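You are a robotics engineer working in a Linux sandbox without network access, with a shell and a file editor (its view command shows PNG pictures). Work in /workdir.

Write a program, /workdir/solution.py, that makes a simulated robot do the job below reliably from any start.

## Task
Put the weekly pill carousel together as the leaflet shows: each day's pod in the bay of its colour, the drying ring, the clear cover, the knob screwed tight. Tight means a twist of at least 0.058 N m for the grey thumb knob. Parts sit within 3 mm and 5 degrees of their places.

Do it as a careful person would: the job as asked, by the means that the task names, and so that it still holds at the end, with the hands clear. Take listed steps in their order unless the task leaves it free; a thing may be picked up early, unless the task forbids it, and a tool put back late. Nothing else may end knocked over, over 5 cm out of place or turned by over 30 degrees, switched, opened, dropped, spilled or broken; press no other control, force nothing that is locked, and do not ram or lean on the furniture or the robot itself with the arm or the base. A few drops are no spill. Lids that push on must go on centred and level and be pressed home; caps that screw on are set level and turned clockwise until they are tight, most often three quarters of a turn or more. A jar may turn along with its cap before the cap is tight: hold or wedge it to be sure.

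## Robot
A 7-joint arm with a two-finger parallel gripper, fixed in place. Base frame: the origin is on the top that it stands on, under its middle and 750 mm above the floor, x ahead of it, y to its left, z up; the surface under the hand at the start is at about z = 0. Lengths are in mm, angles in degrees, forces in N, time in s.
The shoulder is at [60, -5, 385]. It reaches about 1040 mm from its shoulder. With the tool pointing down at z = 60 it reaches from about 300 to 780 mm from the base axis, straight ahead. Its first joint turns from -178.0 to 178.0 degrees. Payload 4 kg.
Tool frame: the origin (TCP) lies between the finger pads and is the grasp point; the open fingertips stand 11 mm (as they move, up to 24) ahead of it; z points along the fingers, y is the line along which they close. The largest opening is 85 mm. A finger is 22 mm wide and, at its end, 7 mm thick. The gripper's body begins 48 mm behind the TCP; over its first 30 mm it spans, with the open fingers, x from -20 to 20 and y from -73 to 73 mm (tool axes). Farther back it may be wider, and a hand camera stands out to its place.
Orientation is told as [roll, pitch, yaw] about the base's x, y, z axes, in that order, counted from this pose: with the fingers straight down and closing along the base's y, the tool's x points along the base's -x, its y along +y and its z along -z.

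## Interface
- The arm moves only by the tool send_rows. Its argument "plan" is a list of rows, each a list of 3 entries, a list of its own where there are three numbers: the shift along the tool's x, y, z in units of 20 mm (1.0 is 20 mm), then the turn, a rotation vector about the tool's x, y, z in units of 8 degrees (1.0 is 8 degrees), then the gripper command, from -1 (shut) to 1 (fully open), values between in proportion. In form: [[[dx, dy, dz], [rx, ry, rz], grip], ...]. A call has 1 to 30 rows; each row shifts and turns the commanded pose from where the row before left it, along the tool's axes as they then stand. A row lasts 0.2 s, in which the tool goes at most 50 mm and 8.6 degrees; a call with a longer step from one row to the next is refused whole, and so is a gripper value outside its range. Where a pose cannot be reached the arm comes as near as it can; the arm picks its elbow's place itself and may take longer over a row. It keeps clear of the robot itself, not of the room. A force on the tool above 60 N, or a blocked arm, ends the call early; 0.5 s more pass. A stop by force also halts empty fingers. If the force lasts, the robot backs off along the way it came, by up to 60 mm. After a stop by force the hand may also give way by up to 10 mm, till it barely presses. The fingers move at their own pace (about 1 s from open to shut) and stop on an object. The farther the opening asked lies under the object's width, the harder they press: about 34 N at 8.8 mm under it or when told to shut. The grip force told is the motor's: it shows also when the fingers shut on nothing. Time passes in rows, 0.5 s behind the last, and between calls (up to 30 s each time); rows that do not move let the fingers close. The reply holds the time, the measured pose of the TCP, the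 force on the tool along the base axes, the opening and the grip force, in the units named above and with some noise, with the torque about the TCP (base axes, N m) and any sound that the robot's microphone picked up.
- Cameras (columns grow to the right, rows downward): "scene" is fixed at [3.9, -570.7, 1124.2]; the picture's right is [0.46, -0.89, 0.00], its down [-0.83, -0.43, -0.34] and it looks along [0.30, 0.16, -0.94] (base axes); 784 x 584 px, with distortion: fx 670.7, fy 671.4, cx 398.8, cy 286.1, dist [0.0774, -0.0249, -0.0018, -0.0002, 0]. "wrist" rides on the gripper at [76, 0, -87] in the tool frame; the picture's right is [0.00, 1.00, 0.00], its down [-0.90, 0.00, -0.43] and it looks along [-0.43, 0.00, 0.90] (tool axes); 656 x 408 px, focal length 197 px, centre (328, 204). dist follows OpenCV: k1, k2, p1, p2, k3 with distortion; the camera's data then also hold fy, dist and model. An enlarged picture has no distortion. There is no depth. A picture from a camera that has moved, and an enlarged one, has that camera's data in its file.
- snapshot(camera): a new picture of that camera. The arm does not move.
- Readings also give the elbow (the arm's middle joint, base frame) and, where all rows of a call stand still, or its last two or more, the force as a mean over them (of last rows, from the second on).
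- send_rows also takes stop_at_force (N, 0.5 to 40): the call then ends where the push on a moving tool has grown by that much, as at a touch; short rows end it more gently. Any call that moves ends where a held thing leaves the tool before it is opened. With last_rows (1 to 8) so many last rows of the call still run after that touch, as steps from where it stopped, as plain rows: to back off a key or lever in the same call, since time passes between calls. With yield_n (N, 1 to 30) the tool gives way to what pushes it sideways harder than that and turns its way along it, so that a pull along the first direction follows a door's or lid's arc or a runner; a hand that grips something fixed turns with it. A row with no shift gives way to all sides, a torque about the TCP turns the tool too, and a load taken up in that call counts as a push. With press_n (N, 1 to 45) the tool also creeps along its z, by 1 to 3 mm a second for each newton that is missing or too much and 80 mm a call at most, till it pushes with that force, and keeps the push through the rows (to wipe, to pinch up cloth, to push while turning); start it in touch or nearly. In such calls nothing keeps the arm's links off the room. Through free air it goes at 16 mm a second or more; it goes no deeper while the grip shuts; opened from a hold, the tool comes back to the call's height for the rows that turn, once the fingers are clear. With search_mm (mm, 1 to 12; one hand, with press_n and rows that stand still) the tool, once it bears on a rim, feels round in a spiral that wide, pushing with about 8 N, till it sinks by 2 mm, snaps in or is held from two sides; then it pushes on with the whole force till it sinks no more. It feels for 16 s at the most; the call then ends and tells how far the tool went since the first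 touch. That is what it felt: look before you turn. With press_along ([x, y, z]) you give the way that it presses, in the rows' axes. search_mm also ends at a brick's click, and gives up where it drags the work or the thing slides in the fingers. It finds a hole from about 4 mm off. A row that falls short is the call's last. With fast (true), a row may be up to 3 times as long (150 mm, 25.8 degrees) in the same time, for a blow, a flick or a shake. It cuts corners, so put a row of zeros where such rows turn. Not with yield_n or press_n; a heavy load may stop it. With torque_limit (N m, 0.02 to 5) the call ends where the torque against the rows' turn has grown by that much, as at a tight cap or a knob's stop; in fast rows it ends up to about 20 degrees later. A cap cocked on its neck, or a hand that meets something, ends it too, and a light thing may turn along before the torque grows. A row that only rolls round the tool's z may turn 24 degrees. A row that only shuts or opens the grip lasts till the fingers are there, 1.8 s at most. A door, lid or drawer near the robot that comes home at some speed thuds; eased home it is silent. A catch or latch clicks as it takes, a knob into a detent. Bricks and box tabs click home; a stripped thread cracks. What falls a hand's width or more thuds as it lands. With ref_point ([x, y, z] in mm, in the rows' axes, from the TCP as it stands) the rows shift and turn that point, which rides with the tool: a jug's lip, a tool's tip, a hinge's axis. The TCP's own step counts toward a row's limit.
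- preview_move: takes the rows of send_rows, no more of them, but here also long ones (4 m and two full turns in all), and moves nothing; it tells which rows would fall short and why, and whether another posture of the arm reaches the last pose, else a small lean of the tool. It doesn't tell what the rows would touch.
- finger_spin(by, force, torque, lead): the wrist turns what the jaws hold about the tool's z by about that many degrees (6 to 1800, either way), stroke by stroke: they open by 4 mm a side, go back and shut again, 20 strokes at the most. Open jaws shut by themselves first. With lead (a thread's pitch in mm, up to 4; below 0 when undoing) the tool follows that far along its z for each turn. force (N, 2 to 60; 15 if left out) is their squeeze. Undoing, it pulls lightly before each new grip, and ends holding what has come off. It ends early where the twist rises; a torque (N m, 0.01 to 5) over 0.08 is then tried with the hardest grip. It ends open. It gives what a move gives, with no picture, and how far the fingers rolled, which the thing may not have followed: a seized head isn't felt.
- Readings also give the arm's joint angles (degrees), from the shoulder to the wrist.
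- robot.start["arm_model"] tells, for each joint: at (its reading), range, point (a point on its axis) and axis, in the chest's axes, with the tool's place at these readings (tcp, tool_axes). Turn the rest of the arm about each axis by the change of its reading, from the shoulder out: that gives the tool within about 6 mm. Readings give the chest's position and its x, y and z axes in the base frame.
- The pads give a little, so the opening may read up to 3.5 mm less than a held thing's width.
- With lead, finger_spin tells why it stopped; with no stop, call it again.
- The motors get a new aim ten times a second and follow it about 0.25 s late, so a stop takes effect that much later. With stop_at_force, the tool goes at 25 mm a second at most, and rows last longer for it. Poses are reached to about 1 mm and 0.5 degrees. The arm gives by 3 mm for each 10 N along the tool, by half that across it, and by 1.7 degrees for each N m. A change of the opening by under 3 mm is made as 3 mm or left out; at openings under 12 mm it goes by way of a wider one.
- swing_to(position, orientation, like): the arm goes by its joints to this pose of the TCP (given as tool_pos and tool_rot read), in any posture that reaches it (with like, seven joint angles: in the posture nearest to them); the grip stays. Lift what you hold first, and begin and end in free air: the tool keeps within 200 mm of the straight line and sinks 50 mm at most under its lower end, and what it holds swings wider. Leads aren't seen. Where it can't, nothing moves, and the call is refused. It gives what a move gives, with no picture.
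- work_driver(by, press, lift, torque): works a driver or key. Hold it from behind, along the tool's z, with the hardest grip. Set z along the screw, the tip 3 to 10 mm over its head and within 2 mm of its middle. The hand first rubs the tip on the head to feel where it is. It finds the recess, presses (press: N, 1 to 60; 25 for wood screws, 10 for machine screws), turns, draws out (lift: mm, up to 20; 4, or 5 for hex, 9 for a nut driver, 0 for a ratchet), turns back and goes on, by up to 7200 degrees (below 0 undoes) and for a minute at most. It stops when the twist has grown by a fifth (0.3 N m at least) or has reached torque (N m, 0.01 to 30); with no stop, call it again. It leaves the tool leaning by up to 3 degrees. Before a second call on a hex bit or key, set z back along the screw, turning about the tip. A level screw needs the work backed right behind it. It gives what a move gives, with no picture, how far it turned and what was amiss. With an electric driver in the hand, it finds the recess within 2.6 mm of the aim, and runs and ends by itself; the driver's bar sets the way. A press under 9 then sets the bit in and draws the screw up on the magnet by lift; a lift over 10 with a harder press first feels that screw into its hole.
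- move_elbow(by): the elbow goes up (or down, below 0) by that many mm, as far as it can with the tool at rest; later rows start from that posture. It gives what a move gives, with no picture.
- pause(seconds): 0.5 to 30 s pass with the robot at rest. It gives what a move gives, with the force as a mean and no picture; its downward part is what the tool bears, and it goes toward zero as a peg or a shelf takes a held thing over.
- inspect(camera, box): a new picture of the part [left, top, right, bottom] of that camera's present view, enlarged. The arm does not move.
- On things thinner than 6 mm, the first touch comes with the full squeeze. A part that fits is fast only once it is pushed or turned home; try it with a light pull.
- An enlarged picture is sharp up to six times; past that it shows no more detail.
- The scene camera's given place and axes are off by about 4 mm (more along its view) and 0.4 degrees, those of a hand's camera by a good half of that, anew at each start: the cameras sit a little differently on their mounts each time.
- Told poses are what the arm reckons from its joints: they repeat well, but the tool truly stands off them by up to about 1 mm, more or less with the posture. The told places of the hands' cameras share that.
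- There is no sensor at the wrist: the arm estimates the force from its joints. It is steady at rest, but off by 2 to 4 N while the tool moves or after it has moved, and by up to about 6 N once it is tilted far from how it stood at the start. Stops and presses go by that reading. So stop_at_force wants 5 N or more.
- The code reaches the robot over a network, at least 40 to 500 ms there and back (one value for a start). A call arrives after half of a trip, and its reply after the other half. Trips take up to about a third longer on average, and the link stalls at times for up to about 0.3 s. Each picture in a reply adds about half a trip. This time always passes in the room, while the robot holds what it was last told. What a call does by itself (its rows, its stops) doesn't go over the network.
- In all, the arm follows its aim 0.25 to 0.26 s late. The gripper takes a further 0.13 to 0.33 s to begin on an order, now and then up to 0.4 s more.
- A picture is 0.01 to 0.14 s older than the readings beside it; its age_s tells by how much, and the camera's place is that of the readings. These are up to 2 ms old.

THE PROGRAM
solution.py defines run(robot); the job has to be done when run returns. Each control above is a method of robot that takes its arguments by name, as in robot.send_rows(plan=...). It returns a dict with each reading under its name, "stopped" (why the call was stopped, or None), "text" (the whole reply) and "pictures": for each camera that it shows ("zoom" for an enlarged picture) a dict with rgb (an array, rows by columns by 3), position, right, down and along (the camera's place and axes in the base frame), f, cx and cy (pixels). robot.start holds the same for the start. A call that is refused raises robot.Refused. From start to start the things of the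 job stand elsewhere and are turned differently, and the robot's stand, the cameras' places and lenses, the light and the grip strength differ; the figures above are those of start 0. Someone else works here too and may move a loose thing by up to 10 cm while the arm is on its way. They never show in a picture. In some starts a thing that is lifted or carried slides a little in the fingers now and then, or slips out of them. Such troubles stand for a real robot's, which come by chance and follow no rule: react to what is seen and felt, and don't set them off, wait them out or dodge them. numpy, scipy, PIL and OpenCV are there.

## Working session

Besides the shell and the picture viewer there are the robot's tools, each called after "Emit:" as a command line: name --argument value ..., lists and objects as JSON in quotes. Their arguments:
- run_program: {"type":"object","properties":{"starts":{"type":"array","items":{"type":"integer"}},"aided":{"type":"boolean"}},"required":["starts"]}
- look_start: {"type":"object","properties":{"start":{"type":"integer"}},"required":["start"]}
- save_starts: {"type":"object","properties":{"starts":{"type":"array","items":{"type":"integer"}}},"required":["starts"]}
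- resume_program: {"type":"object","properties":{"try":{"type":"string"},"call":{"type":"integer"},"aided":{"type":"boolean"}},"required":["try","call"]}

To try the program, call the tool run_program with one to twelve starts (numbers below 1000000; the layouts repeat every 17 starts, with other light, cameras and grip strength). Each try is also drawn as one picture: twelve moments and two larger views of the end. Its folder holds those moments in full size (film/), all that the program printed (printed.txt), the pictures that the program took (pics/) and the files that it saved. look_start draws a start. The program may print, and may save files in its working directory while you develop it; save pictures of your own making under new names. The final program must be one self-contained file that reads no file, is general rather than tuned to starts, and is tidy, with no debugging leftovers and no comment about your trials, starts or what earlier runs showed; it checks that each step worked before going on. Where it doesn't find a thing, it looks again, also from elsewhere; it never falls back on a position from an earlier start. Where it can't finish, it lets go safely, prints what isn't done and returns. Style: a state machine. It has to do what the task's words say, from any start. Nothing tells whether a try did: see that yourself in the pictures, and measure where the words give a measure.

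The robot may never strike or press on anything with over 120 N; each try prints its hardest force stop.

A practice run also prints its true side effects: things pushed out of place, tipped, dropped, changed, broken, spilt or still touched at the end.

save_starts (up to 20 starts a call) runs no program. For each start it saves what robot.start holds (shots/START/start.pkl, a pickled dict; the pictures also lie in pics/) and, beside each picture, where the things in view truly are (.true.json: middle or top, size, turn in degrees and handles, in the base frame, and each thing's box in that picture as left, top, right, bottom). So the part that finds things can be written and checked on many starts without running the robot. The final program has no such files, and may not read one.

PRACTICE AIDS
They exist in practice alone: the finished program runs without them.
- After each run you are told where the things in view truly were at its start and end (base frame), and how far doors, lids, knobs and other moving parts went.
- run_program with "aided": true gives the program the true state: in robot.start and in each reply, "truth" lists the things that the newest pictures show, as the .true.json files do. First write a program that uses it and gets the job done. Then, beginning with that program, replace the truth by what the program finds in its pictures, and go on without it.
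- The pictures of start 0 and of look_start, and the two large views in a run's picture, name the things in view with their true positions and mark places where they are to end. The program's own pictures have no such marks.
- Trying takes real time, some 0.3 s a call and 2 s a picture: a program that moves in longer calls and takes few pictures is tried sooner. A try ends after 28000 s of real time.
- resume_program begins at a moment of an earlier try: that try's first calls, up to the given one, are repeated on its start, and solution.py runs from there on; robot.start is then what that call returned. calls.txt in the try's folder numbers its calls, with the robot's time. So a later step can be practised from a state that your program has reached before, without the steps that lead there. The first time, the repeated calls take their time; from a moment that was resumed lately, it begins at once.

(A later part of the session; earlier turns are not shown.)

```bash
cd /workdir && ls -la . parts dev runs && wc -l parts/* dev/* && cat parts/10_geom.py parts/20_kin.py parts/30_solid.py
```

```text
.:
total 92
drwxr-xr-x  9 agent agent  4096 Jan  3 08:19 .
drwxr-xr-x 22 root  root   4096 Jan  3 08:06 ..
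drwxr-xr-x  2 agent agent  4096 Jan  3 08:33 dev
drwxr-xr-x  2 agent agent  4096 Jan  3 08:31 parts
drwxr-xr-x  2 agent agent  4096 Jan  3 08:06 pics
drwxr-xr-x 11 agent agent  4096 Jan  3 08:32 runs
drwxr-xr-x 36 agent agent  4096 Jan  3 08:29 shots
-rw-r--r--  1 agent agent 55581 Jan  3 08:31 solution.py
drwxr-xr-x  3 agent agent  4096 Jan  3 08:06 start0
drwxr-xr-x  2 agent agent  4096 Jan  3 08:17 v

dev:
total 108
drwxr-xr-x 2 agent agent  4096 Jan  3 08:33 .
drwxr-xr-x 9 agent agent  4096 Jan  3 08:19 ..
-rw-r--r-- 1 agent agent 38392 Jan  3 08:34 _sol.py
-rw-r--r-- 1 agent agent   212 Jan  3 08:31 build.py
-rw-r--r-- 1 agent agent  3091 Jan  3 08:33 common.py
-rw-r--r-- 1 agent agent  2562 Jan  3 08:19 exp_base.py
-rw-r--r-- 1 agent agent  1614 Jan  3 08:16 lib0.py
-rw-r--r-- 1 agent agent   263 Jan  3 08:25 load.py
-rw-r--r-- 1 agent agent  6244 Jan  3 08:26 measure.py
-rw-r--r-- 1 agent agent   546 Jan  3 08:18 t1.py
-rw-r--r-- 1 agent agent   923 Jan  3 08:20 t2.py
-rw-r--r-- 1 agent agent   436 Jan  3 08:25 t3.py
-rw-r--r-- 1 agent agent   702 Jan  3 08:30 t4.py
-rw-r--r-- 1 agent agent  1072 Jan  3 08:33 t5.py
-rw-r--r-- 1 agent agent   837 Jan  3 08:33 t6.py
-rw-r--r-- 1 agent agent   905 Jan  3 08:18 t_kin.py
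-rw-r--r-- 1 agent agent  1228 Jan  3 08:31 x_survey.py

parts:
total 76
drwxr-xr-x 2 agent agent  4096 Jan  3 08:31 .
drwxr-xr-x 9 agent agent  4096 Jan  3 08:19 ..
-rw-r--r-- 1 agent agent  2261 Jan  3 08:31 10_geom.py
-rw-r--r-- 1 agent agent  4272 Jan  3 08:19 20_kin.py
-rw-r--r-- 1 agent agent  6955 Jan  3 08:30 30_solid.py
-rw-r--r-- 1 agent agent  3897 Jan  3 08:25 40_view.py
-rw-r--r-- 1 agent agent 12952 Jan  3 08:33 50_shapes.py
-rw-r--r-- 1 agent agent  8055 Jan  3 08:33 60_find.py
-rw-r--r-- 1 agent agent  8012 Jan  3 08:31 70_arm.py
-rw-r--r-- 1 agent agent  8486 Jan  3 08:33 80_work.py

runs:
total 44
drwxr-xr-x 11 agent agent 4096 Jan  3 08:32 .
drwxr-xr-x  9 agent agent 4096 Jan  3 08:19 ..
drwxr-xr-x  4 agent agent 4096 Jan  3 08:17 002_start0
drwxr-xr-x  4 agent agent 4096 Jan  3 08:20 003_start1
drwxr-xr-x  4 agent agent 4096 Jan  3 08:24 004_start8
drwxr-xr-x  4 agent agent 4096 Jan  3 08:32 006_start0
drwxr-xr-x  4 agent agent 4096 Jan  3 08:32 006_start11
drwxr-xr-x  4 agent agent 4096 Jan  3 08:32 006_start12
drwxr-xr-x  4 agent agent 4096 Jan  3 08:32 006_start13
drwxr-xr-x  4 agent agent 4096 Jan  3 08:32 006_start5
drwxr-xr-x  4 agent agent 4096 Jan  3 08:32 006_start9
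    83 parts/10_geom.py
    81 parts/20_kin.py
   156 parts/30_solid.py
    75 parts/40_view.py
   269 parts/50_shapes.py
   159 parts/60_find.py
   162 parts/70_arm.py
   164 parts/80_work.py
   823 dev/_sol.py
     5 dev/build.py
    57 dev/common.py
    45 dev/exp_base.py
    36 dev/lib0.py
     6 dev/load.py
    99 dev/measure.py
     8 dev/t1.py
    15 dev/t2.py
     7 dev/t3.py
    13 dev/t4.py
    21 dev/t5.py
    17 dev/t6.py
    14 dev/t_kin.py
    18 dev/x_survey.py
  2333 total
import itertools
from dataclasses import dataclass, field

import cv2
import numpy as np
from scipy.sparse.csgraph import dijkstra
from scipy.spatial.transform import Rotation

# ----------------------------------------------------------------------------
# Poses: 4 x 4 matrices, lengths in mm, angles in degrees
# ----------------------------------------------------------------------------

X, Y, Z = np.eye(3)
FINGERS_DOWN = np.diag([-1.0, 1.0, -1.0])


def unit(v):
    v = np.asarray(v, float)
    return v / np.maximum(np.linalg.norm(v, axis=-1, keepdims=True), 1e-12)


def turn(axis, degrees):
    """Rotation matrix (or a stack of them) about a unit axis."""
    a = np.radians(degrees)[..., None, None]
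    k = np.cross(np.eye(3), axis)
    return np.eye(3) + np.sin(a) * k + (1 - np.cos(a)) * (k @ k)


def pose(rotation=np.eye(3), position=(0, 0, 0)):
    rotation, position = np.asarray(rotation, float), np.asarray(position, float)
    T = np.zeros(np.broadcast_shapes(rotation.shape[:-2], position.shape[:-1]) + (4, 4))
    T[..., :3, :3], T[..., :3, 3], T[..., 3, 3] = rotation, position, 1
    return T


def shift(v):
    return pose(position=v)


def inverse(T):
    return np.linalg.inv(T)


def apply(T, points):
    return np.asarray(points, float) @ T[:3, :3].T + T[:3, 3]


def nudge(step):
    """Pose from a shift (mm) and a rotation vector (degrees)."""
    return pose(cv2.Rodrigues(np.radians(step[3:6]))[0], step[:3])


def rotation_vector(R):
    return Rotation.from_matrix(R).as_rotvec(degrees=True)


def angle_between(a, b):
    return np.degrees(np.arccos(np.clip(np.sum(unit(a) * unit(b), axis=-1), -1, 1)))


def heading(v):
    return np.degrees(np.arctan2(v[..., 1], v[..., 0]))


def compass(degrees):
    a = np.radians(degrees)
    return np.stack([np.cos(a), np.sin(a), 0 * a], axis=-1)


def align(a, b):
    """Smallest rotation that takes direction a to direction b."""
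    axis = np.cross(a, b)
    if np.linalg.norm(axis) < 1e-9:
        axis = np.cross(a, [0.6, 0.64, 0.48])
    return turn(unit(axis), angle_between(a, b))


def gap(A, B):
    """Distance and angle between two poses."""
    return (np.linalg.norm(A[:3, 3] - B[:3, 3]),
            np.linalg.norm(rotation_vector(A[:3, :3].T @ B[:3, :3])))


# ----------------------------------------------------------------------------
# Kinematics
# ----------------------------------------------------------------------------

class Kinematics:
    """The seven-joint arm, worked out for many postures at once."""

    SHOULDER, ELBOW, WRIST = 1, 3, 5

    def __init__(self, start):
        model = start["arm_model"]
        chest = pose(np.transpose(start["chest axes"]), start["chest position"])
        points = apply(chest, model["point"] + [model["tcp"]])
        axes = unit(np.array(model["axis"] + model["tool_axes"]) @ chest[:3, :3].T)
        for i, reading in enumerate(model["at"]):
            back = turn(axes[i], -reading)
            points[i + 1:] = (points[i + 1:] - points[i]) @ back.T + points[i]
            axes[i + 1:] = axes[i + 1:] @ back.T
        self.points, self.axes = points, axes[:7]
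        self.tool_axes = Rotation.from_matrix(axes[7:].T).as_matrix()
        self.low, self.high = np.transpose(model["range"])
        self.shoulder = np.array([*points[0, :2], points[1, 2]])
        self.upper, self.fore, self.hand = np.diff(points[[1, 3, 5, 7], 2])

    def forward(self, q):
        """Tool poses, joint points and joint axes for postures q (n x 7)."""
        q = np.atleast_2d(q)
        R = np.tile(np.eye(3), (len(q), 1, 1))
        points, axes = [np.tile(self.points[0], (len(q), 1))], []
        for i in range(7):
            axes.append(R @ self.axes[i])
            R = R @ turn(self.axes[i], q[:, i])
            points.append(points[-1] + R @ (self.points[i + 1] - self.points[i]))
        return pose(R @ self.tool_axes, points[7]), np.stack(points[:7], 1), np.stack(axes, 1)

    def follow(self, q, goals, rounds=4):
        """Postures near q that reach the goals, and whether they do."""
        q = np.array(np.broadcast_to(q, (len(goals), 7)), float)
        for last in [False] * rounds + [True]:
            T, points, axes = self.forward(q)
            twist = 0.5 * np.cross(T[:, :3, :3], goals[:, :3, :3], axis=1).sum(2)
            error = np.hstack([goals[:, :3, 3] - T[:, :3, 3], 300 * twist])
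            if last:
                break
            J = np.concatenate([np.cross(axes, T[:, None, :3, 3] - points), 300 * axes], 2)
            step = J @ np.linalg.solve(J.transpose(0, 2, 1) @ J + 30 * np.eye(6), error[..., None])
            q += np.clip(np.degrees(step[..., 0]), -20, 20)
        return q, (np.linalg.norm(error, axis=1) < 1.5) & (self.slack(q) > 0)

    def slack(self, q):
        """Degrees left to the nearest joint limit; a straight elbow counts as a limit."""
        reserve = np.array([3, 3, 3, 10, 3, 3, 3])
        return np.minimum(q - self.low - reserve, self.high - 3 - q).min(-1)

    def solve(self, goals, swivel, flip):
        """Postures with the elbow swivelled from upright by that angle; flip picks the wrist's branch."""
        reach = goals[:, :3, 3] - self.hand * goals[:, :3, 2] - self.shoulder
        d = np.linalg.norm(reach, axis=1, keepdims=True)
        line = reach / d
        side = unit(np.cross(Z, line))
        s = np.radians(swivel)[:, None]
        ahead = np.clip((self.upper ** 2 - self.fore ** 2 + d ** 2) / (2 * d), 0, 0.998 * self.upper)
        upper = ahead * line + np.sqrt(self.upper ** 2 - ahead ** 2) * (
            np.cos(s) * np.cross(line, side) + np.sin(s) * side)
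        q = np.zeros((len(goals), 7))
        R = np.tile(np.eye(3), (len(goals), 1, 1))
        for i, link in ((0, upper), (2, reach - upper), (4, goals[:, :3, 2])):
            local = np.einsum("nji,nj->ni", R, link)
            way = np.where(flip, -1, 1) if i == 4 else np.ones(len(goals))
            q[:, i] = heading(local * way[:, None]) * np.sign(self.axes[i, 2])
            q[:, i + 1] = angle_between(local, Z) * way
            R = R @ turn(self.axes[i], q[:, i]) @ turn(self.axes[i + 1], q[:, i + 1])
        rest = R.transpose(0, 2, 1) @ goals[:, :3, :3] @ self.tool_axes.T
        q[:, 6] = heading(rest[:, :, 0]) * np.sign(self.axes[6, 2])
        hopeful = (d[:, 0] < self.upper + self.fore) & (self.slack(q) > -4)
        reached = np.zeros(len(goals), bool)
        if hopeful.any():
            q[hopeful], reached[hopeful] = self.follow(q[hopeful], goals[hopeful], 3)
        return q, reached


# ----------------------------------------------------------------------------
# Solids and the robot's own shape
# ----------------------------------------------------------------------------

def rectangle(x0, x1, y0, y1):
    return np.array([[x0, y0], [x1, y0], [x1, y1], [x0, y1]], float)


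def circle(radius, count=24):
    return radius * compass(np.arange(count) * 360 / count)[:, :2]


def at_height(outline, z):
    return np.column_stack([outline, np.full(len(outline), float(z))])


class Prism:
    """A convex, anticlockwise outline drawn out from z0 to z1 in its own frame.

    The margin is the distance that the robot is to keep from it.
    """

    def __init__(self, frame, outline, z0, z1, margin=0.0):
        edges = np.roll(outline, -1, 0) - outline
        self.normals = unit(edges[:, ::-1] * [1, -1])
        if len(outline) < 12:
            self.normals = np.vstack([self.normals, circle(1, 16)])
        self.offsets = (outline @ self.normals.T).max(0)
        self.to_local, self.z0, self.z1, self.margin = inverse(frame), z0, z1, margin
        corners = apply(frame, np.vstack([at_height(outline, z0), at_height(outline, z1)]))
        self.low, self.high = corners.min(0), corners.max(0)

    def distance(self, points):
        p = apply(self.to_local, points)
        side = (p[..., :2] @ self.normals.T - self.offsets).max(-1)
        end = np.maximum(self.z0 - p[..., 2], p[..., 2] - self.z1)
        outside = np.hypot(np.maximum(side, 0), np.maximum(end, 0))
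        return outside + np.minimum(np.maximum(side, end), 0) - self.margin

    def hides(self, eye, points):
        """Which of the points cannot be seen from the eye."""
        planes = np.vstack([at_height(self.normals, 0), Z, -Z])
        limits = np.r_[self.offsets, self.z1, -self.z0] + self.margin
        start = planes @ apply(self.to_local, eye) - limits
        rate = apply(self.to_local, points) @ planes.T - limits - start
        crossing = -start / np.where(np.abs(rate) < 1e-9, 1e-9, rate)
        enters = np.where(rate < 0, crossing, 0).max(-1)
        leaves = np.where(rate >= 0, crossing, 1).min(-1)
        return np.maximum(enters, 0) < np.minimum(leaves, 1)


def clearance(centres, radii, solids, enough=15.0):
    """Least gap between each set of balls (n x m x 3) and the solids, up to 'enough'."""
    least = np.full(centres.shape[:2], enough)
    if len(centres) == 0:
        return np.zeros(0)
    low, high = centres.min(0) - radii[:, None], centres.max(0) + radii[:, None]
    for solid in solids:
        reach = enough + solid.margin
        near = ((low < solid.high + reach) & (high > solid.low - reach)).all(1)
        if near.any():
            least[:, near] = np.minimum(least[:, near], solid.distance(centres[:, near]) - radii[near])
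    return least.min(1)


def carried(poses, balls):
    """Centres of balls (m x 4: centre and radius) that ride with each of the poses."""
    return balls[:, :3] @ poses[:, :3, :3].transpose(0, 2, 1) + poses[:, None, :3, 3]


FULL_OPENING = 85.0
PAD_HALF_WIDTH = 11.0
PAD_LENGTH = 37.5

STAND = [
    Prism(pose(), rectangle(-88, 125, -130, 215), 62, 100, 4),
    Prism(pose(), circle(108), 0, 62, 4),
    Prism(shift([60, 0, 0]), circle(50), 100, 320, 12),
    Prism(shift([60, 0, 0]), circle(78), 320, 435, 12),
]
MAST = [
    Prism(shift([-50, 170, 0]), circle(42), 100, 900, 20),
    Prism(shift([-50, 170, 0]), circle(120), 680, 950, 20),
]


def fingertip(opening):
    """How far the fingertips stand ahead of the TCP; they swing on a link as they close."""
    return np.sqrt(57.15 ** 2 - (opening / 2 - 5.6) ** 2) - 32.85


def hand_balls(opening):
    """The hand at that opening as balls in the tool frame."""
    finger = [(x, out, back, 1.0) for x in (-10, 0, 10) for out in (1, 6.5) for back in (1, 7, 14, 22, 30, 37)]
    finger += [(x, 10, back, 4.0) for x in (-3.5, 3.5) for back in (10, 16, 22, 28, 34)]
    finger += [(x, out, back, 6.5) for x in (-8, 0, 8) for out, back in ((8, 44), (17, 47), (26, 51))]
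    face, tip = opening / 2, fingertip(opening)
    balls = [(x, face + out, tip - back, r) for x, out, back, r in finger]
    crank = np.array([55 + 0.09 * opening, -68 - 0.24 * opening])
    for share in (0.25, 0.5, 0.75, 1.0):
        outer = (1 - share) * np.array([face + 26, tip - 51]) + share * crank
        inner = (1 - share) * np.array([face + 8, tip - 44]) + share * np.array([13, -80])
        balls += [(x, *outer, 8.0) for x in (-7, 7)] + [(x, *inner, 8.0) for x in (-12, 0, 12)]
    balls += [(0, 20, -70, 21), (0, 36, -85, 19), (80, 10, -101, 21), (58, 26, -152, 28)]
    balls += [(x, -y, z, r) for x, y, z, r in balls]
    balls += [(0, 0, -68, 21), (-42, 0, -103, 27), (52, 0, -115, 14), (58, 0, -152, 28), (0, 0, -268, 54)]
    balls += [(0, 0, z, 43) for z in (-122, -155, -190, -225)]
    return np.array(balls, float)


def hand_screens(tool, opening):
    """The parts of the hand that stand in its own camera's view."""
    face, tip = opening / 2, fingertip(opening)
    return [Prism(tool, rectangle(-12, 12, face - 0.3, face + 15), tip - 45, tip + 1),
            Prism(tool, rectangle(-12, 12, -face - 15, -face + 0.3), tip - 45, tip + 1),
            Prism(tool, rectangle(-21, 21, -77, 77), -200, tip - 39)]


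def arm_balls(joints):
    """Centres and radii of balls round the upper arm and the forearm."""
    shoulder, elbow, wrist = (joints[:, [i]] for i in (Kinematics.SHOULDER, Kinematics.ELBOW, Kinematics.WRIST))
    upper = np.array([0.35, 0.5, 0.65, 0.82, 1.0])[:, None]
    fore = np.array([0.2, 0.36, 0.52, 0.68, 0.84, 1.0])[:, None]
    centres = np.concatenate([shoulder + upper * (elbow - shoulder), elbow + fore * (wrist - elbow)], 1)
    return centres, np.array([52, 50, 55, 66, 78, 66, 52, 45, 45, 54, 62.0])


# The workplace in the desk's frame: the origin lies under the middle of the
# organiser, x runs to the right along the back wall, y towards that wall.
DESK = rectangle(-477, 723, -763, 87)
MAT = rectangle(-477, 346, -480, 87)
ORGANISER = rectangle(-132, 132, -83.5, 83.5)
ORGANISER_HEIGHT = 110.0
SHELF = rectangle(550, 730, -505, 90)
SHELF_TOP = 390.0


def leaflet(desk):
    side_view = np.array([[-146, 0], [90, 0], [90, 272], [25, 272]], float)
    return Prism(desk @ pose(np.column_stack([Y, Z, X])), side_view, 135, 600, 8)


def shelf(desk):
    return Prism(desk, SHELF, SHELF_TOP - 22, SHELF_TOP + 240, 15)


def furniture(desk):
    """All that stands on or round the desk and has to be left alone."""
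    organiser = Prism(desk, ORGANISER, 0, ORGANISER_HEIGHT, 6)
    drawer_handles = Prism(desk, rectangle(-132, -30, -96, 0), 0, 95, 4)
    brackets = Prism(desk, rectangle(590, 730, -440, 30), 230, SHELF_TOP, 10)
    back_wall = Prism(desk, rectangle(-1500, 1500, 88, 400), -100, 2000, 20)
    side_wall = Prism(desk, rectangle(725, 1000, -2000, 400), -100, 2000, 12)
    return [organiser, drawer_handles, leaflet(desk), shelf(desk), brackets, back_wall, side_wall]
```

```bash
cd /workdir && cat parts/40_view.py parts/50_shapes.py
```

```text
# ----------------------------------------------------------------------------
# Pictures
# ----------------------------------------------------------------------------

class View:
    """A picture with its camera. 'screens' are solids known to block the sight."""

    CHANNELS = np.array([[0.33, 0.33, 0.33], [0.7, -0.7, 0], [0.4, 0.4, -0.8]], np.float32)

    def __init__(self, picture, mount=np.eye(4), screens=()):
        axes = np.column_stack([picture["right"], picture["down"], picture["along"]])
        self.told = pose(Rotation.from_matrix(axes).as_matrix(), picture["position"])
        self.frame = self.told @ mount
        self.focal = np.array([picture["f"], picture.get("fy", picture["f"])])
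        self.centre = np.array([picture["cx"], picture["cy"]]) - 0.5
        self.distortion = picture.get("dist")
        self.screens = list(screens)
        self.rgb = np.ascontiguousarray(picture["rgb"], np.uint8)
        self.size = np.array(self.rgb.shape[1::-1])
        self.channels = cv2.GaussianBlur(np.sqrt(self.rgb.astype(np.float32) + 12) @ self.CHANNELS.T, (0, 0), 0.9)

    @property
    def eye(self):
        return self.frame[:3, 3]

    def project(self, points, frame=None):
        frame = self.frame if frame is None else frame
        local = (np.asarray(points, float) - frame[:3, 3]) @ frame[:3, :3]
        xy = local[..., :2] / np.maximum(local[..., 2:], 1e-3)
        if self.distortion is not None:
            k1, k2, p1, p2, k3 = self.distortion
            x, y = np.clip(xy[..., :1], -3, 3), np.clip(xy[..., 1:], -3, 3)
            r = np.minimum(x * x + y * y, 2.5)
            xy = xy * (1 + r * (k1 + r * (k2 + r * k3))) + np.concatenate(
                [2 * p1 * x * y + p2 * (r + 2 * x * x), p1 * (r + 2 * y * y) + 2 * p2 * x * y], -1)
        return xy * self.focal + self.centre

    def scale(self, points):
        """Pixels per mm at the points."""
        return self.focal[0] / np.maximum((np.asarray(points) - self.eye) @ self.frame[:3, 2], 1.0)

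    def sees(self, points, screens=()):
        pixels = self.project(points)
        seen = ((pixels > 3) & (pixels < self.size - 4)).all(-1)
        for solid in [*self.screens, *screens]:
            if seen.any():
                seen[seen] = ~solid.hides(self.eye, points[seen])
        return seen

    def sample(self, image, pixels):
        flat = np.clip(pixels, -9, 9999).astype(np.float32).reshape(len(pixels), -1, 2)
        values = cv2.remap(image, flat, None, cv2.INTER_LINEAR, borderMode=cv2.BORDER_REPLICATE)
        return values.reshape(pixels.shape[:-1] + image.shape[2:])

    def lines(self, points, tangents):
        """Pixels and unit normals of short edges in space."""
        pixels = self.project(points)
        return pixels, unit(self.project(points + 0.1 * tangents) - pixels)[..., ::-1] * [1, -1]

    def nearest_edges(self, pixels, normals, reach):
        """Offset along each normal to the likeliest edge within reach (pixels), and its strength."""
        steps = np.arange(-np.ceil(reach) - 2, np.ceil(reach) + 2.1)
        sideways = np.array([-3, -1.5, 0, 1.5, 3])[:, None] * (normals[:, None, None, ::-1] * [1, -1])
        across = pixels[:, None] + steps[:, None] * normals[:, None]
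        profile = self.sample(self.channels, across[:, :, None] + sideways).mean(2)
        slope = np.linalg.norm(profile[:, 2:] - profile[:, :-2], axis=2) / 2
        before, here, after = slope[:, :-2], slope[:, 1:-1], slope[:, 2:]
        steps = steps[2:-2]
        merit = np.sqrt(here) * np.exp(-0.5 * (steps / reach) ** 2) * ((here >= before) & (here >= after))
        best = np.arange(len(pixels)), merit.argmax(1)
        bend = np.minimum(before[best] - 2 * here[best] + after[best], -1e-6)
        offset = steps[best[1]] + np.clip(0.5 * (before[best] - after[best]) / bend, -1, 1)
        return offset, np.where(merit[best] > 0, here[best], 0)


# ----------------------------------------------------------------------------
# The carousel's parts; each frame lies in the middle of the underside, z up
# ----------------------------------------------------------------------------

def dotted(corners, spacing, closed=True):
    """Points along a polygon, clear of its corners, and the direction at each."""
    corners = np.asarray(corners, float)
    points, tangents = [], []
    for a, b in list(zip(corners, np.roll(corners, -1, 0)))[:None if closed else -1]:
        count = max(1, round(np.linalg.norm(b - a) / spacing))
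        points.append(a + (np.arange(count)[:, None] + 0.5) / count * (b - a))
        tangents.append(np.tile(unit(b - a), (count, 1)))
    return np.vstack(points), np.vstack(tangents)


def joined(edge_sets):
    return tuple(np.concatenate(column) for column in zip(*edge_sets))


class Body:
    """An upright convex piece with bevelled ends and perhaps a bore."""

    def __init__(self, outline, z0, z1, bevels=(0.0, 0.0), bore=0.0):
        self.outline, self.z0, self.z1, self.bore = outline, z0, z1, bore
        self.middle = (z0 + z1) / 2 * Z
        points, self.tangents = dotted(at_height(outline, 0), 3.5)
        normals = np.cross(self.tangents, Z)
        under, over = bevels
        levels = [(under, z0), (0, z0 + under), (0, z1 - over), (over, z1)]
        self.rings = np.stack([points - inset * normals + z * Z for inset, z in levels])
        self.faces = np.stack([out * normals + up * Z for out, up in ((0, -1), (1, -1), (1, 0), (1, 1), (0, 1))])
        self.sides = (np.roll(outline, -1, 0) - outline)[:, ::-1] * [1, -1]
        self.mouth = dotted(at_height(circle(bore, 32), 0), 9)

    def edges(self, eye):
        """Points and directions of the contour and the bore's mouth as seen from the eye."""
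        sight = eye - self.rings
        contour = ((self.faces[:-1] * sight).sum(2) > 0) != ((self.faces[1:] * sight).sum(2) > 0)
        found = [(self.rings[contour], self.tangents[contour.nonzero()[1]])]
        facing = (self.sides * (eye[:2] - self.outline)).sum(1) > 0
        for corner in self.outline[facing != np.roll(facing, 1)]:
            length = (self.z1 - self.z0) * np.linalg.norm(unit(eye - [*corner, self.z1])[:2])
            heights = np.linspace(self.z0, self.z1, int(length / 2.5) + 1)[1:-1, None]
            found.append((np.r_[corner, 0] + heights * Z, np.tile(Z, (len(heights), 1))))
        end = self.z1 if eye[2] > self.z1 else self.z0
        if self.bore and abs(unit(eye - end * Z)[2]) > 0.25:
            found.append((self.mouth[0] + end * Z, self.mouth[1]))
        return joined(found)

    def solid(self, frame, margin=0.0):
        coarse = self.outline[::max(1, len(self.outline) // 24)]
        return Prism(frame, coarse, self.z0, self.z1, margin)


@dataclass(eq=False)
class Shape:
    """A kind of part.

    grips: (direction of closing, centre x, centre y, width); the first suits assembly.
    floors: how low the fingers may reach, above the underside, when it is put in its place.
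    """

    bodies: list
    grips: list
    floors: tuple
    round: bool = True

    def __post_init__(self):
        self.handle = self.bodies[-1]
        self.height, self.middle = self.handle.z1, self.handle.middle
        self.radius = np.linalg.norm(self.handle.outline, axis=1).max()
        self.corners = np.vstack([at_height(body.outline[::max(1, len(body.outline) // 12)], z)
                                  for body in self.bodies for z in (body.z0, body.z1)])

    def edges(self, eye):
        return joined(body.edges(eye) for body in self.bodies)

    def solids(self, frame, margin=0.0):
        return [body.solid(frame, margin) for body in self.bodies]


POD_OUTLINE = np.array([[-23, -10.6], [16.7, -29.7], [21.5, -15.2], [23, 0], [21.5, 15.2], [16.7, 29.7], [-23, 10.6]])
POD_GRIPS = [(0, 0, 0, 46.0), (90, 16.7, 0, 59.4)] + [
    (way * angle, x, way * y, width) for way in (1, -1)
    for angle, x, y, width in ((64.3, 5.1, 5.6, 53.5), (45.4, -3.1, 9.6, 56.6), (34, -3.1, 9.6, 55.5), (9, 0, 0, 47.5))]

POD = Shape([Body(POD_OUTLINE, 0, 34, (1.5, 1.0))], POD_GRIPS, (20, 16), round=False)
RING = Shape([Body(circle(16.05, 48), 0, 23, (1.0, 1.0), 6.1)], [(0, 0, 0, 32.0)], (9,))
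HUB = Body(circle(16.05, 48), 29, 45, (0.0, 1.0), 5.6)
COVER = Shape([Body(circle(80, 96), 0, 29, (0.0, 1.0)), HUB], [(0, 0, 0, 32.0)], (31.5,))
KNOB = Shape([Body(circle(15.03, 48), 0, 18, (0.0, 1.2))], [(0, 0, 0, 30.0)], (4,))


class Base:
    """The carousel's base; its x axis runs through the middle of Monday's bay."""

    RADIUS, RIM_INSIDE, RIM_TOP = 80.0, 74.9, 26.0
    FLOOR, HUB_TOP, POST_TOP, STUD_TOP = 14.0, 25.0, 70.0, 80.0
    BAY_RADIUS, BAY_STEP = 50.0, -360 / 7
    middle, radius = 20 * Z, RADIUS

    def __init__(self):
        self.wall = Body(circle(self.RADIUS + 0.05, 72), 0, self.RIM_TOP)
        self.post = Body(circle(5, 24), self.HUB_TOP, self.POST_TOP)
        self.stud = Body(circle(3, 24), self.POST_TOP, self.STUD_TOP)
        self.lip = dotted(at_height(circle(self.RIM_INSIDE, 72), self.RIM_TOP), 9)
        arc = 70.9 * compass(np.linspace(-22.2, 22.2, 7))[:, :2]
        self.patch = at_height(np.vstack([[29.2, -9.3], arc, [29.2, 9.3]]), self.FLOOR + 0.15)
        self.patch_edges = dotted(self.patch, 6)
        self.empty_bays = set(range(7))

    def bay(self, day):
        return pose(turn(Z, day * self.BAY_STEP))

    def edges(self, eye):
        """The wall's contour, the rim's lip and the borders of the empty bays' colour patches."""
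        found = [self.wall.edges(eye), self.lip]
        points, tangents = self.patch_edges
        for day in self.empty_bays:
            R = self.bay(day)[:3, :3]
            sight = eye @ R - points
            x, y, _ = (points + sight * (self.RIM_TOP - self.FLOOR) / sight[:, 2:]).T
            shown = (x > 26) & (np.hypot(x, y) < 73) & (x * np.sin(np.pi / 7) - abs(y) * np.cos(np.pi / 7) > 2.5)
            found.append((points[shown] @ R.T, tangents[shown] @ R.T))
        return joined(found)

    def solids(self, frame, margin=0.0):
        return [body.solid(frame, margin) for body in (self.wall, self.post, self.stud)]


# ----------------------------------------------------------------------------
# Fitting shapes to pictures
# ----------------------------------------------------------------------------

EDGE_STRENGTH = 0.035


@dataclass
class Match:
    """Edges of a shape paired with edges in one picture."""

    view: View
    points: np.ndarray
    normals: np.ndarray
    targets: np.ndarray
    strength: np.ndarray
    scale: float

    @classmethod
    def find(cls, shape, frame, view, reach):
        points, tangents = shape.edges(apply(inverse(frame), view.eye))
        seen = view.sees(apply(frame, points))
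        if seen.sum() < 6:
            return None
        pixels, normals = view.lines(apply(frame, points[seen]), tangents[seen] @ frame[:3, :3].T)
        scale = np.median(view.scale(apply(frame, points[seen])))
        offsets, strength = view.nearest_edges(pixels, normals, np.clip(reach * scale, 2, 60))
        return cls(view, points[seen], normals, pixels + offsets[:, None] * normals, strength, scale)

    def misses(self, frame, camera=None):
        """How far, in mm, each edge lies from its partner."""
        pixels = self.view.project(apply(frame, self.points), camera)
        return ((self.targets - pixels) * self.normals).sum(1) / self.scale

    def trust(self):
        return np.clip(self.strength / EDGE_STRENGTH - 0.7, 0, 1)


def robust_step(misses, trust, tolerance, restraint, size):
    """One linearised step that makes misses(step) small, outliers aside, and restraint(step) too."""
    steps = np.vstack([np.zeros(size), 0.01 * np.eye(size)])
    values = np.array([np.r_[misses(s), restraint(s)] for s in steps])
    now, J = values[0], (values[1:] - values[0]).T / 0.01
    step, weights, n = np.zeros(size), np.ones(len(now)), len(trust)
    for width in (2 * tolerance, tolerance, tolerance):
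        weights[:n] = trust / (1 + ((now + J @ step)[:n] / width) ** 2) ** 2 / (2 * tolerance) ** 2
        step = -np.linalg.solve(J.T @ (J * weights[:, None]) + 1e-4 * np.eye(size), J.T @ (now * weights))
    return step


def fit(shape, guess, views, slack=(20, 20, 20, 20, 20, 20), reaches=(4, 3, 2, 1.2, 0.8, 0.8), restraint=None):
    """Pose of the shape near the guess, and the share of its edges that the pictures bear out.

    slack: how far it may well be from the guess along and about its own axes.
    restraint: further terms, a function of the pose, that should be about 1 or less.
    """
    to_middle, from_middle = shift(shape.middle), shift(-shape.middle)
    anchor, frame = inverse(guess @ to_middle), guess

    def moved(step):
        return frame @ to_middle @ nudge(step) @ from_middle

    def held_back(step):
        off = anchor @ moved(step) @ to_middle
        terms = np.r_[off[:3, 3], np.degrees(cv2.Rodrigues(off[:3, :3])[0].ravel())] / slack
        return terms if restraint is None else np.r_[terms, restraint(moved(step))]

    for reach in reaches:
        matches = [m for m in (Match.find(shape, frame, view, reach) for view in views) if m]
        if not matches:
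            return guess, 0.0
        frame = moved(robust_step(lambda step: np.concatenate([m.misses(moved(step)) for m in matches]),
                                  np.concatenate([m.trust() for m in matches]), reach / 2.5, held_back, 6))
    return frame, support(shape, frame, views)


def confirmed(shape, frame, views, tolerance):
    """For each visible edge point of the shape, whether the pictures have an edge there."""
    matches = [m for m in (Match.find(shape, frame, view, 2 * tolerance) for view in views) if m]
    hits = [(abs(m.misses(frame)) < max(tolerance, 0.8 / m.scale)) & (m.strength > EDGE_STRENGTH) for m in matches]
    return np.concatenate([np.zeros(0, bool)] + hits)


def support(shape, frame, views, tolerance=0.45):
    hits = confirmed(shape, frame, views, tolerance)
    return hits.sum() / max(len(hits), 25)


def calibrate(base, sightings):
    """The base's pose and the wrist camera's offset on its mount, from (view, apparent pose) pairs."""
    matches = [Match.find(base, frame, view, 1.0) for view, frame in sightings]
    trust = np.concatenate([m.trust() for m in matches])
    offset, frame = np.zeros(6), sightings[0][1]

    def misses(step):
        return np.concatenate([m.misses(frame @ nudge(step[6:]), m.view.told @ nudge(offset + step[:6]))
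                               for m in matches])

    def held_back(step):
        T = frame @ nudge(step[6:])
        return np.r_[(offset + step[:6]) / [3, 3, 3, 0.25, 0.25, 0.25], T[2, 3] / 0.3, T[:2, 2] / 0.001]

    for tolerance in (5, 2, 1, 0.6, 0.6):
        step = robust_step(misses, trust, tolerance, held_back, 12)
        offset, frame = offset + step[:6], frame @ nudge(step[6:])
    return frame, nudge(offset)


def edge_maps(image, count=12):
    """For each of 'count' directions, how surely an edge runs across it at each pixel (0 to 1)."""
    image = image.reshape(*image.shape[:2], -1)
    gx, gy = (cv2.Sobel(image, cv2.CV_32F, *d, scale=0.125).reshape(image.shape) for d in ((1, 0), (0, 1)))
    xx, yy, xy = (gx * gx).sum(2), (gy * gy).sum(2), (gx * gy).sum(2)
    power = xx + yy + 1e-9
    sureness = power / (power + (1.3 * EDGE_STRENGTH) ** 2)
    return np.stack([sureness * ((c * c * xx + 2 * c * s * xy + s * s * yy) / power) ** 4
                     for c, s, _ in compass(np.arange(count) * 180 / count).astype(np.float32)])


def likely_poses(shape, view, image, centre, rotations, leeway, count):
    """The best few poses of a shape, its middle within leeway (mm) of the centre, by trying them all."""
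    shrink = min(1.0, 0.9 / view.scale(centre))
    small = cv2.resize(image, None, fx=shrink, fy=shrink, interpolation=cv2.INTER_AREA)
    span = int(leeway * shrink * view.scale(centre)) + 1
    maps = np.pad(edge_maps(cv2.GaussianBlur(small, (0, 0), 0.7)), ((0, 0), (span, span), (span, span)))
    windows = np.lib.stride_tricks.sliding_window_view(maps, (2 * span + 1,) * 2, axis=(1, 2))
    ranked = []
    for R in rotations:
        frame = pose(R, centre - R @ shape.middle)
        points, tangents = shape.edges((view.eye - frame[:3, 3]) @ R)
        pixels, normals = view.lines(apply(frame, points), tangents @ R.T)
        u, v = np.clip(np.rint((pixels + 0.5) * shrink - 0.5), 0, np.array(small.shape[1::-1]) - 1).astype(int).T
        score = windows[np.rint(heading(normals) * len(maps) / 180).astype(int) % len(maps), v, u].mean(0)
        row, column = np.unravel_index(score.argmax(), score.shape)
        across = np.array([column - span, row - span, 0]) / shrink / view.scale(centre)
        ranked.append((score.max(), shift(view.frame[:3, :3] @ across) @ frame))
    return [frame for _, frame in sorted(ranked, key=lambda entry: -entry[0])[:count]]
```

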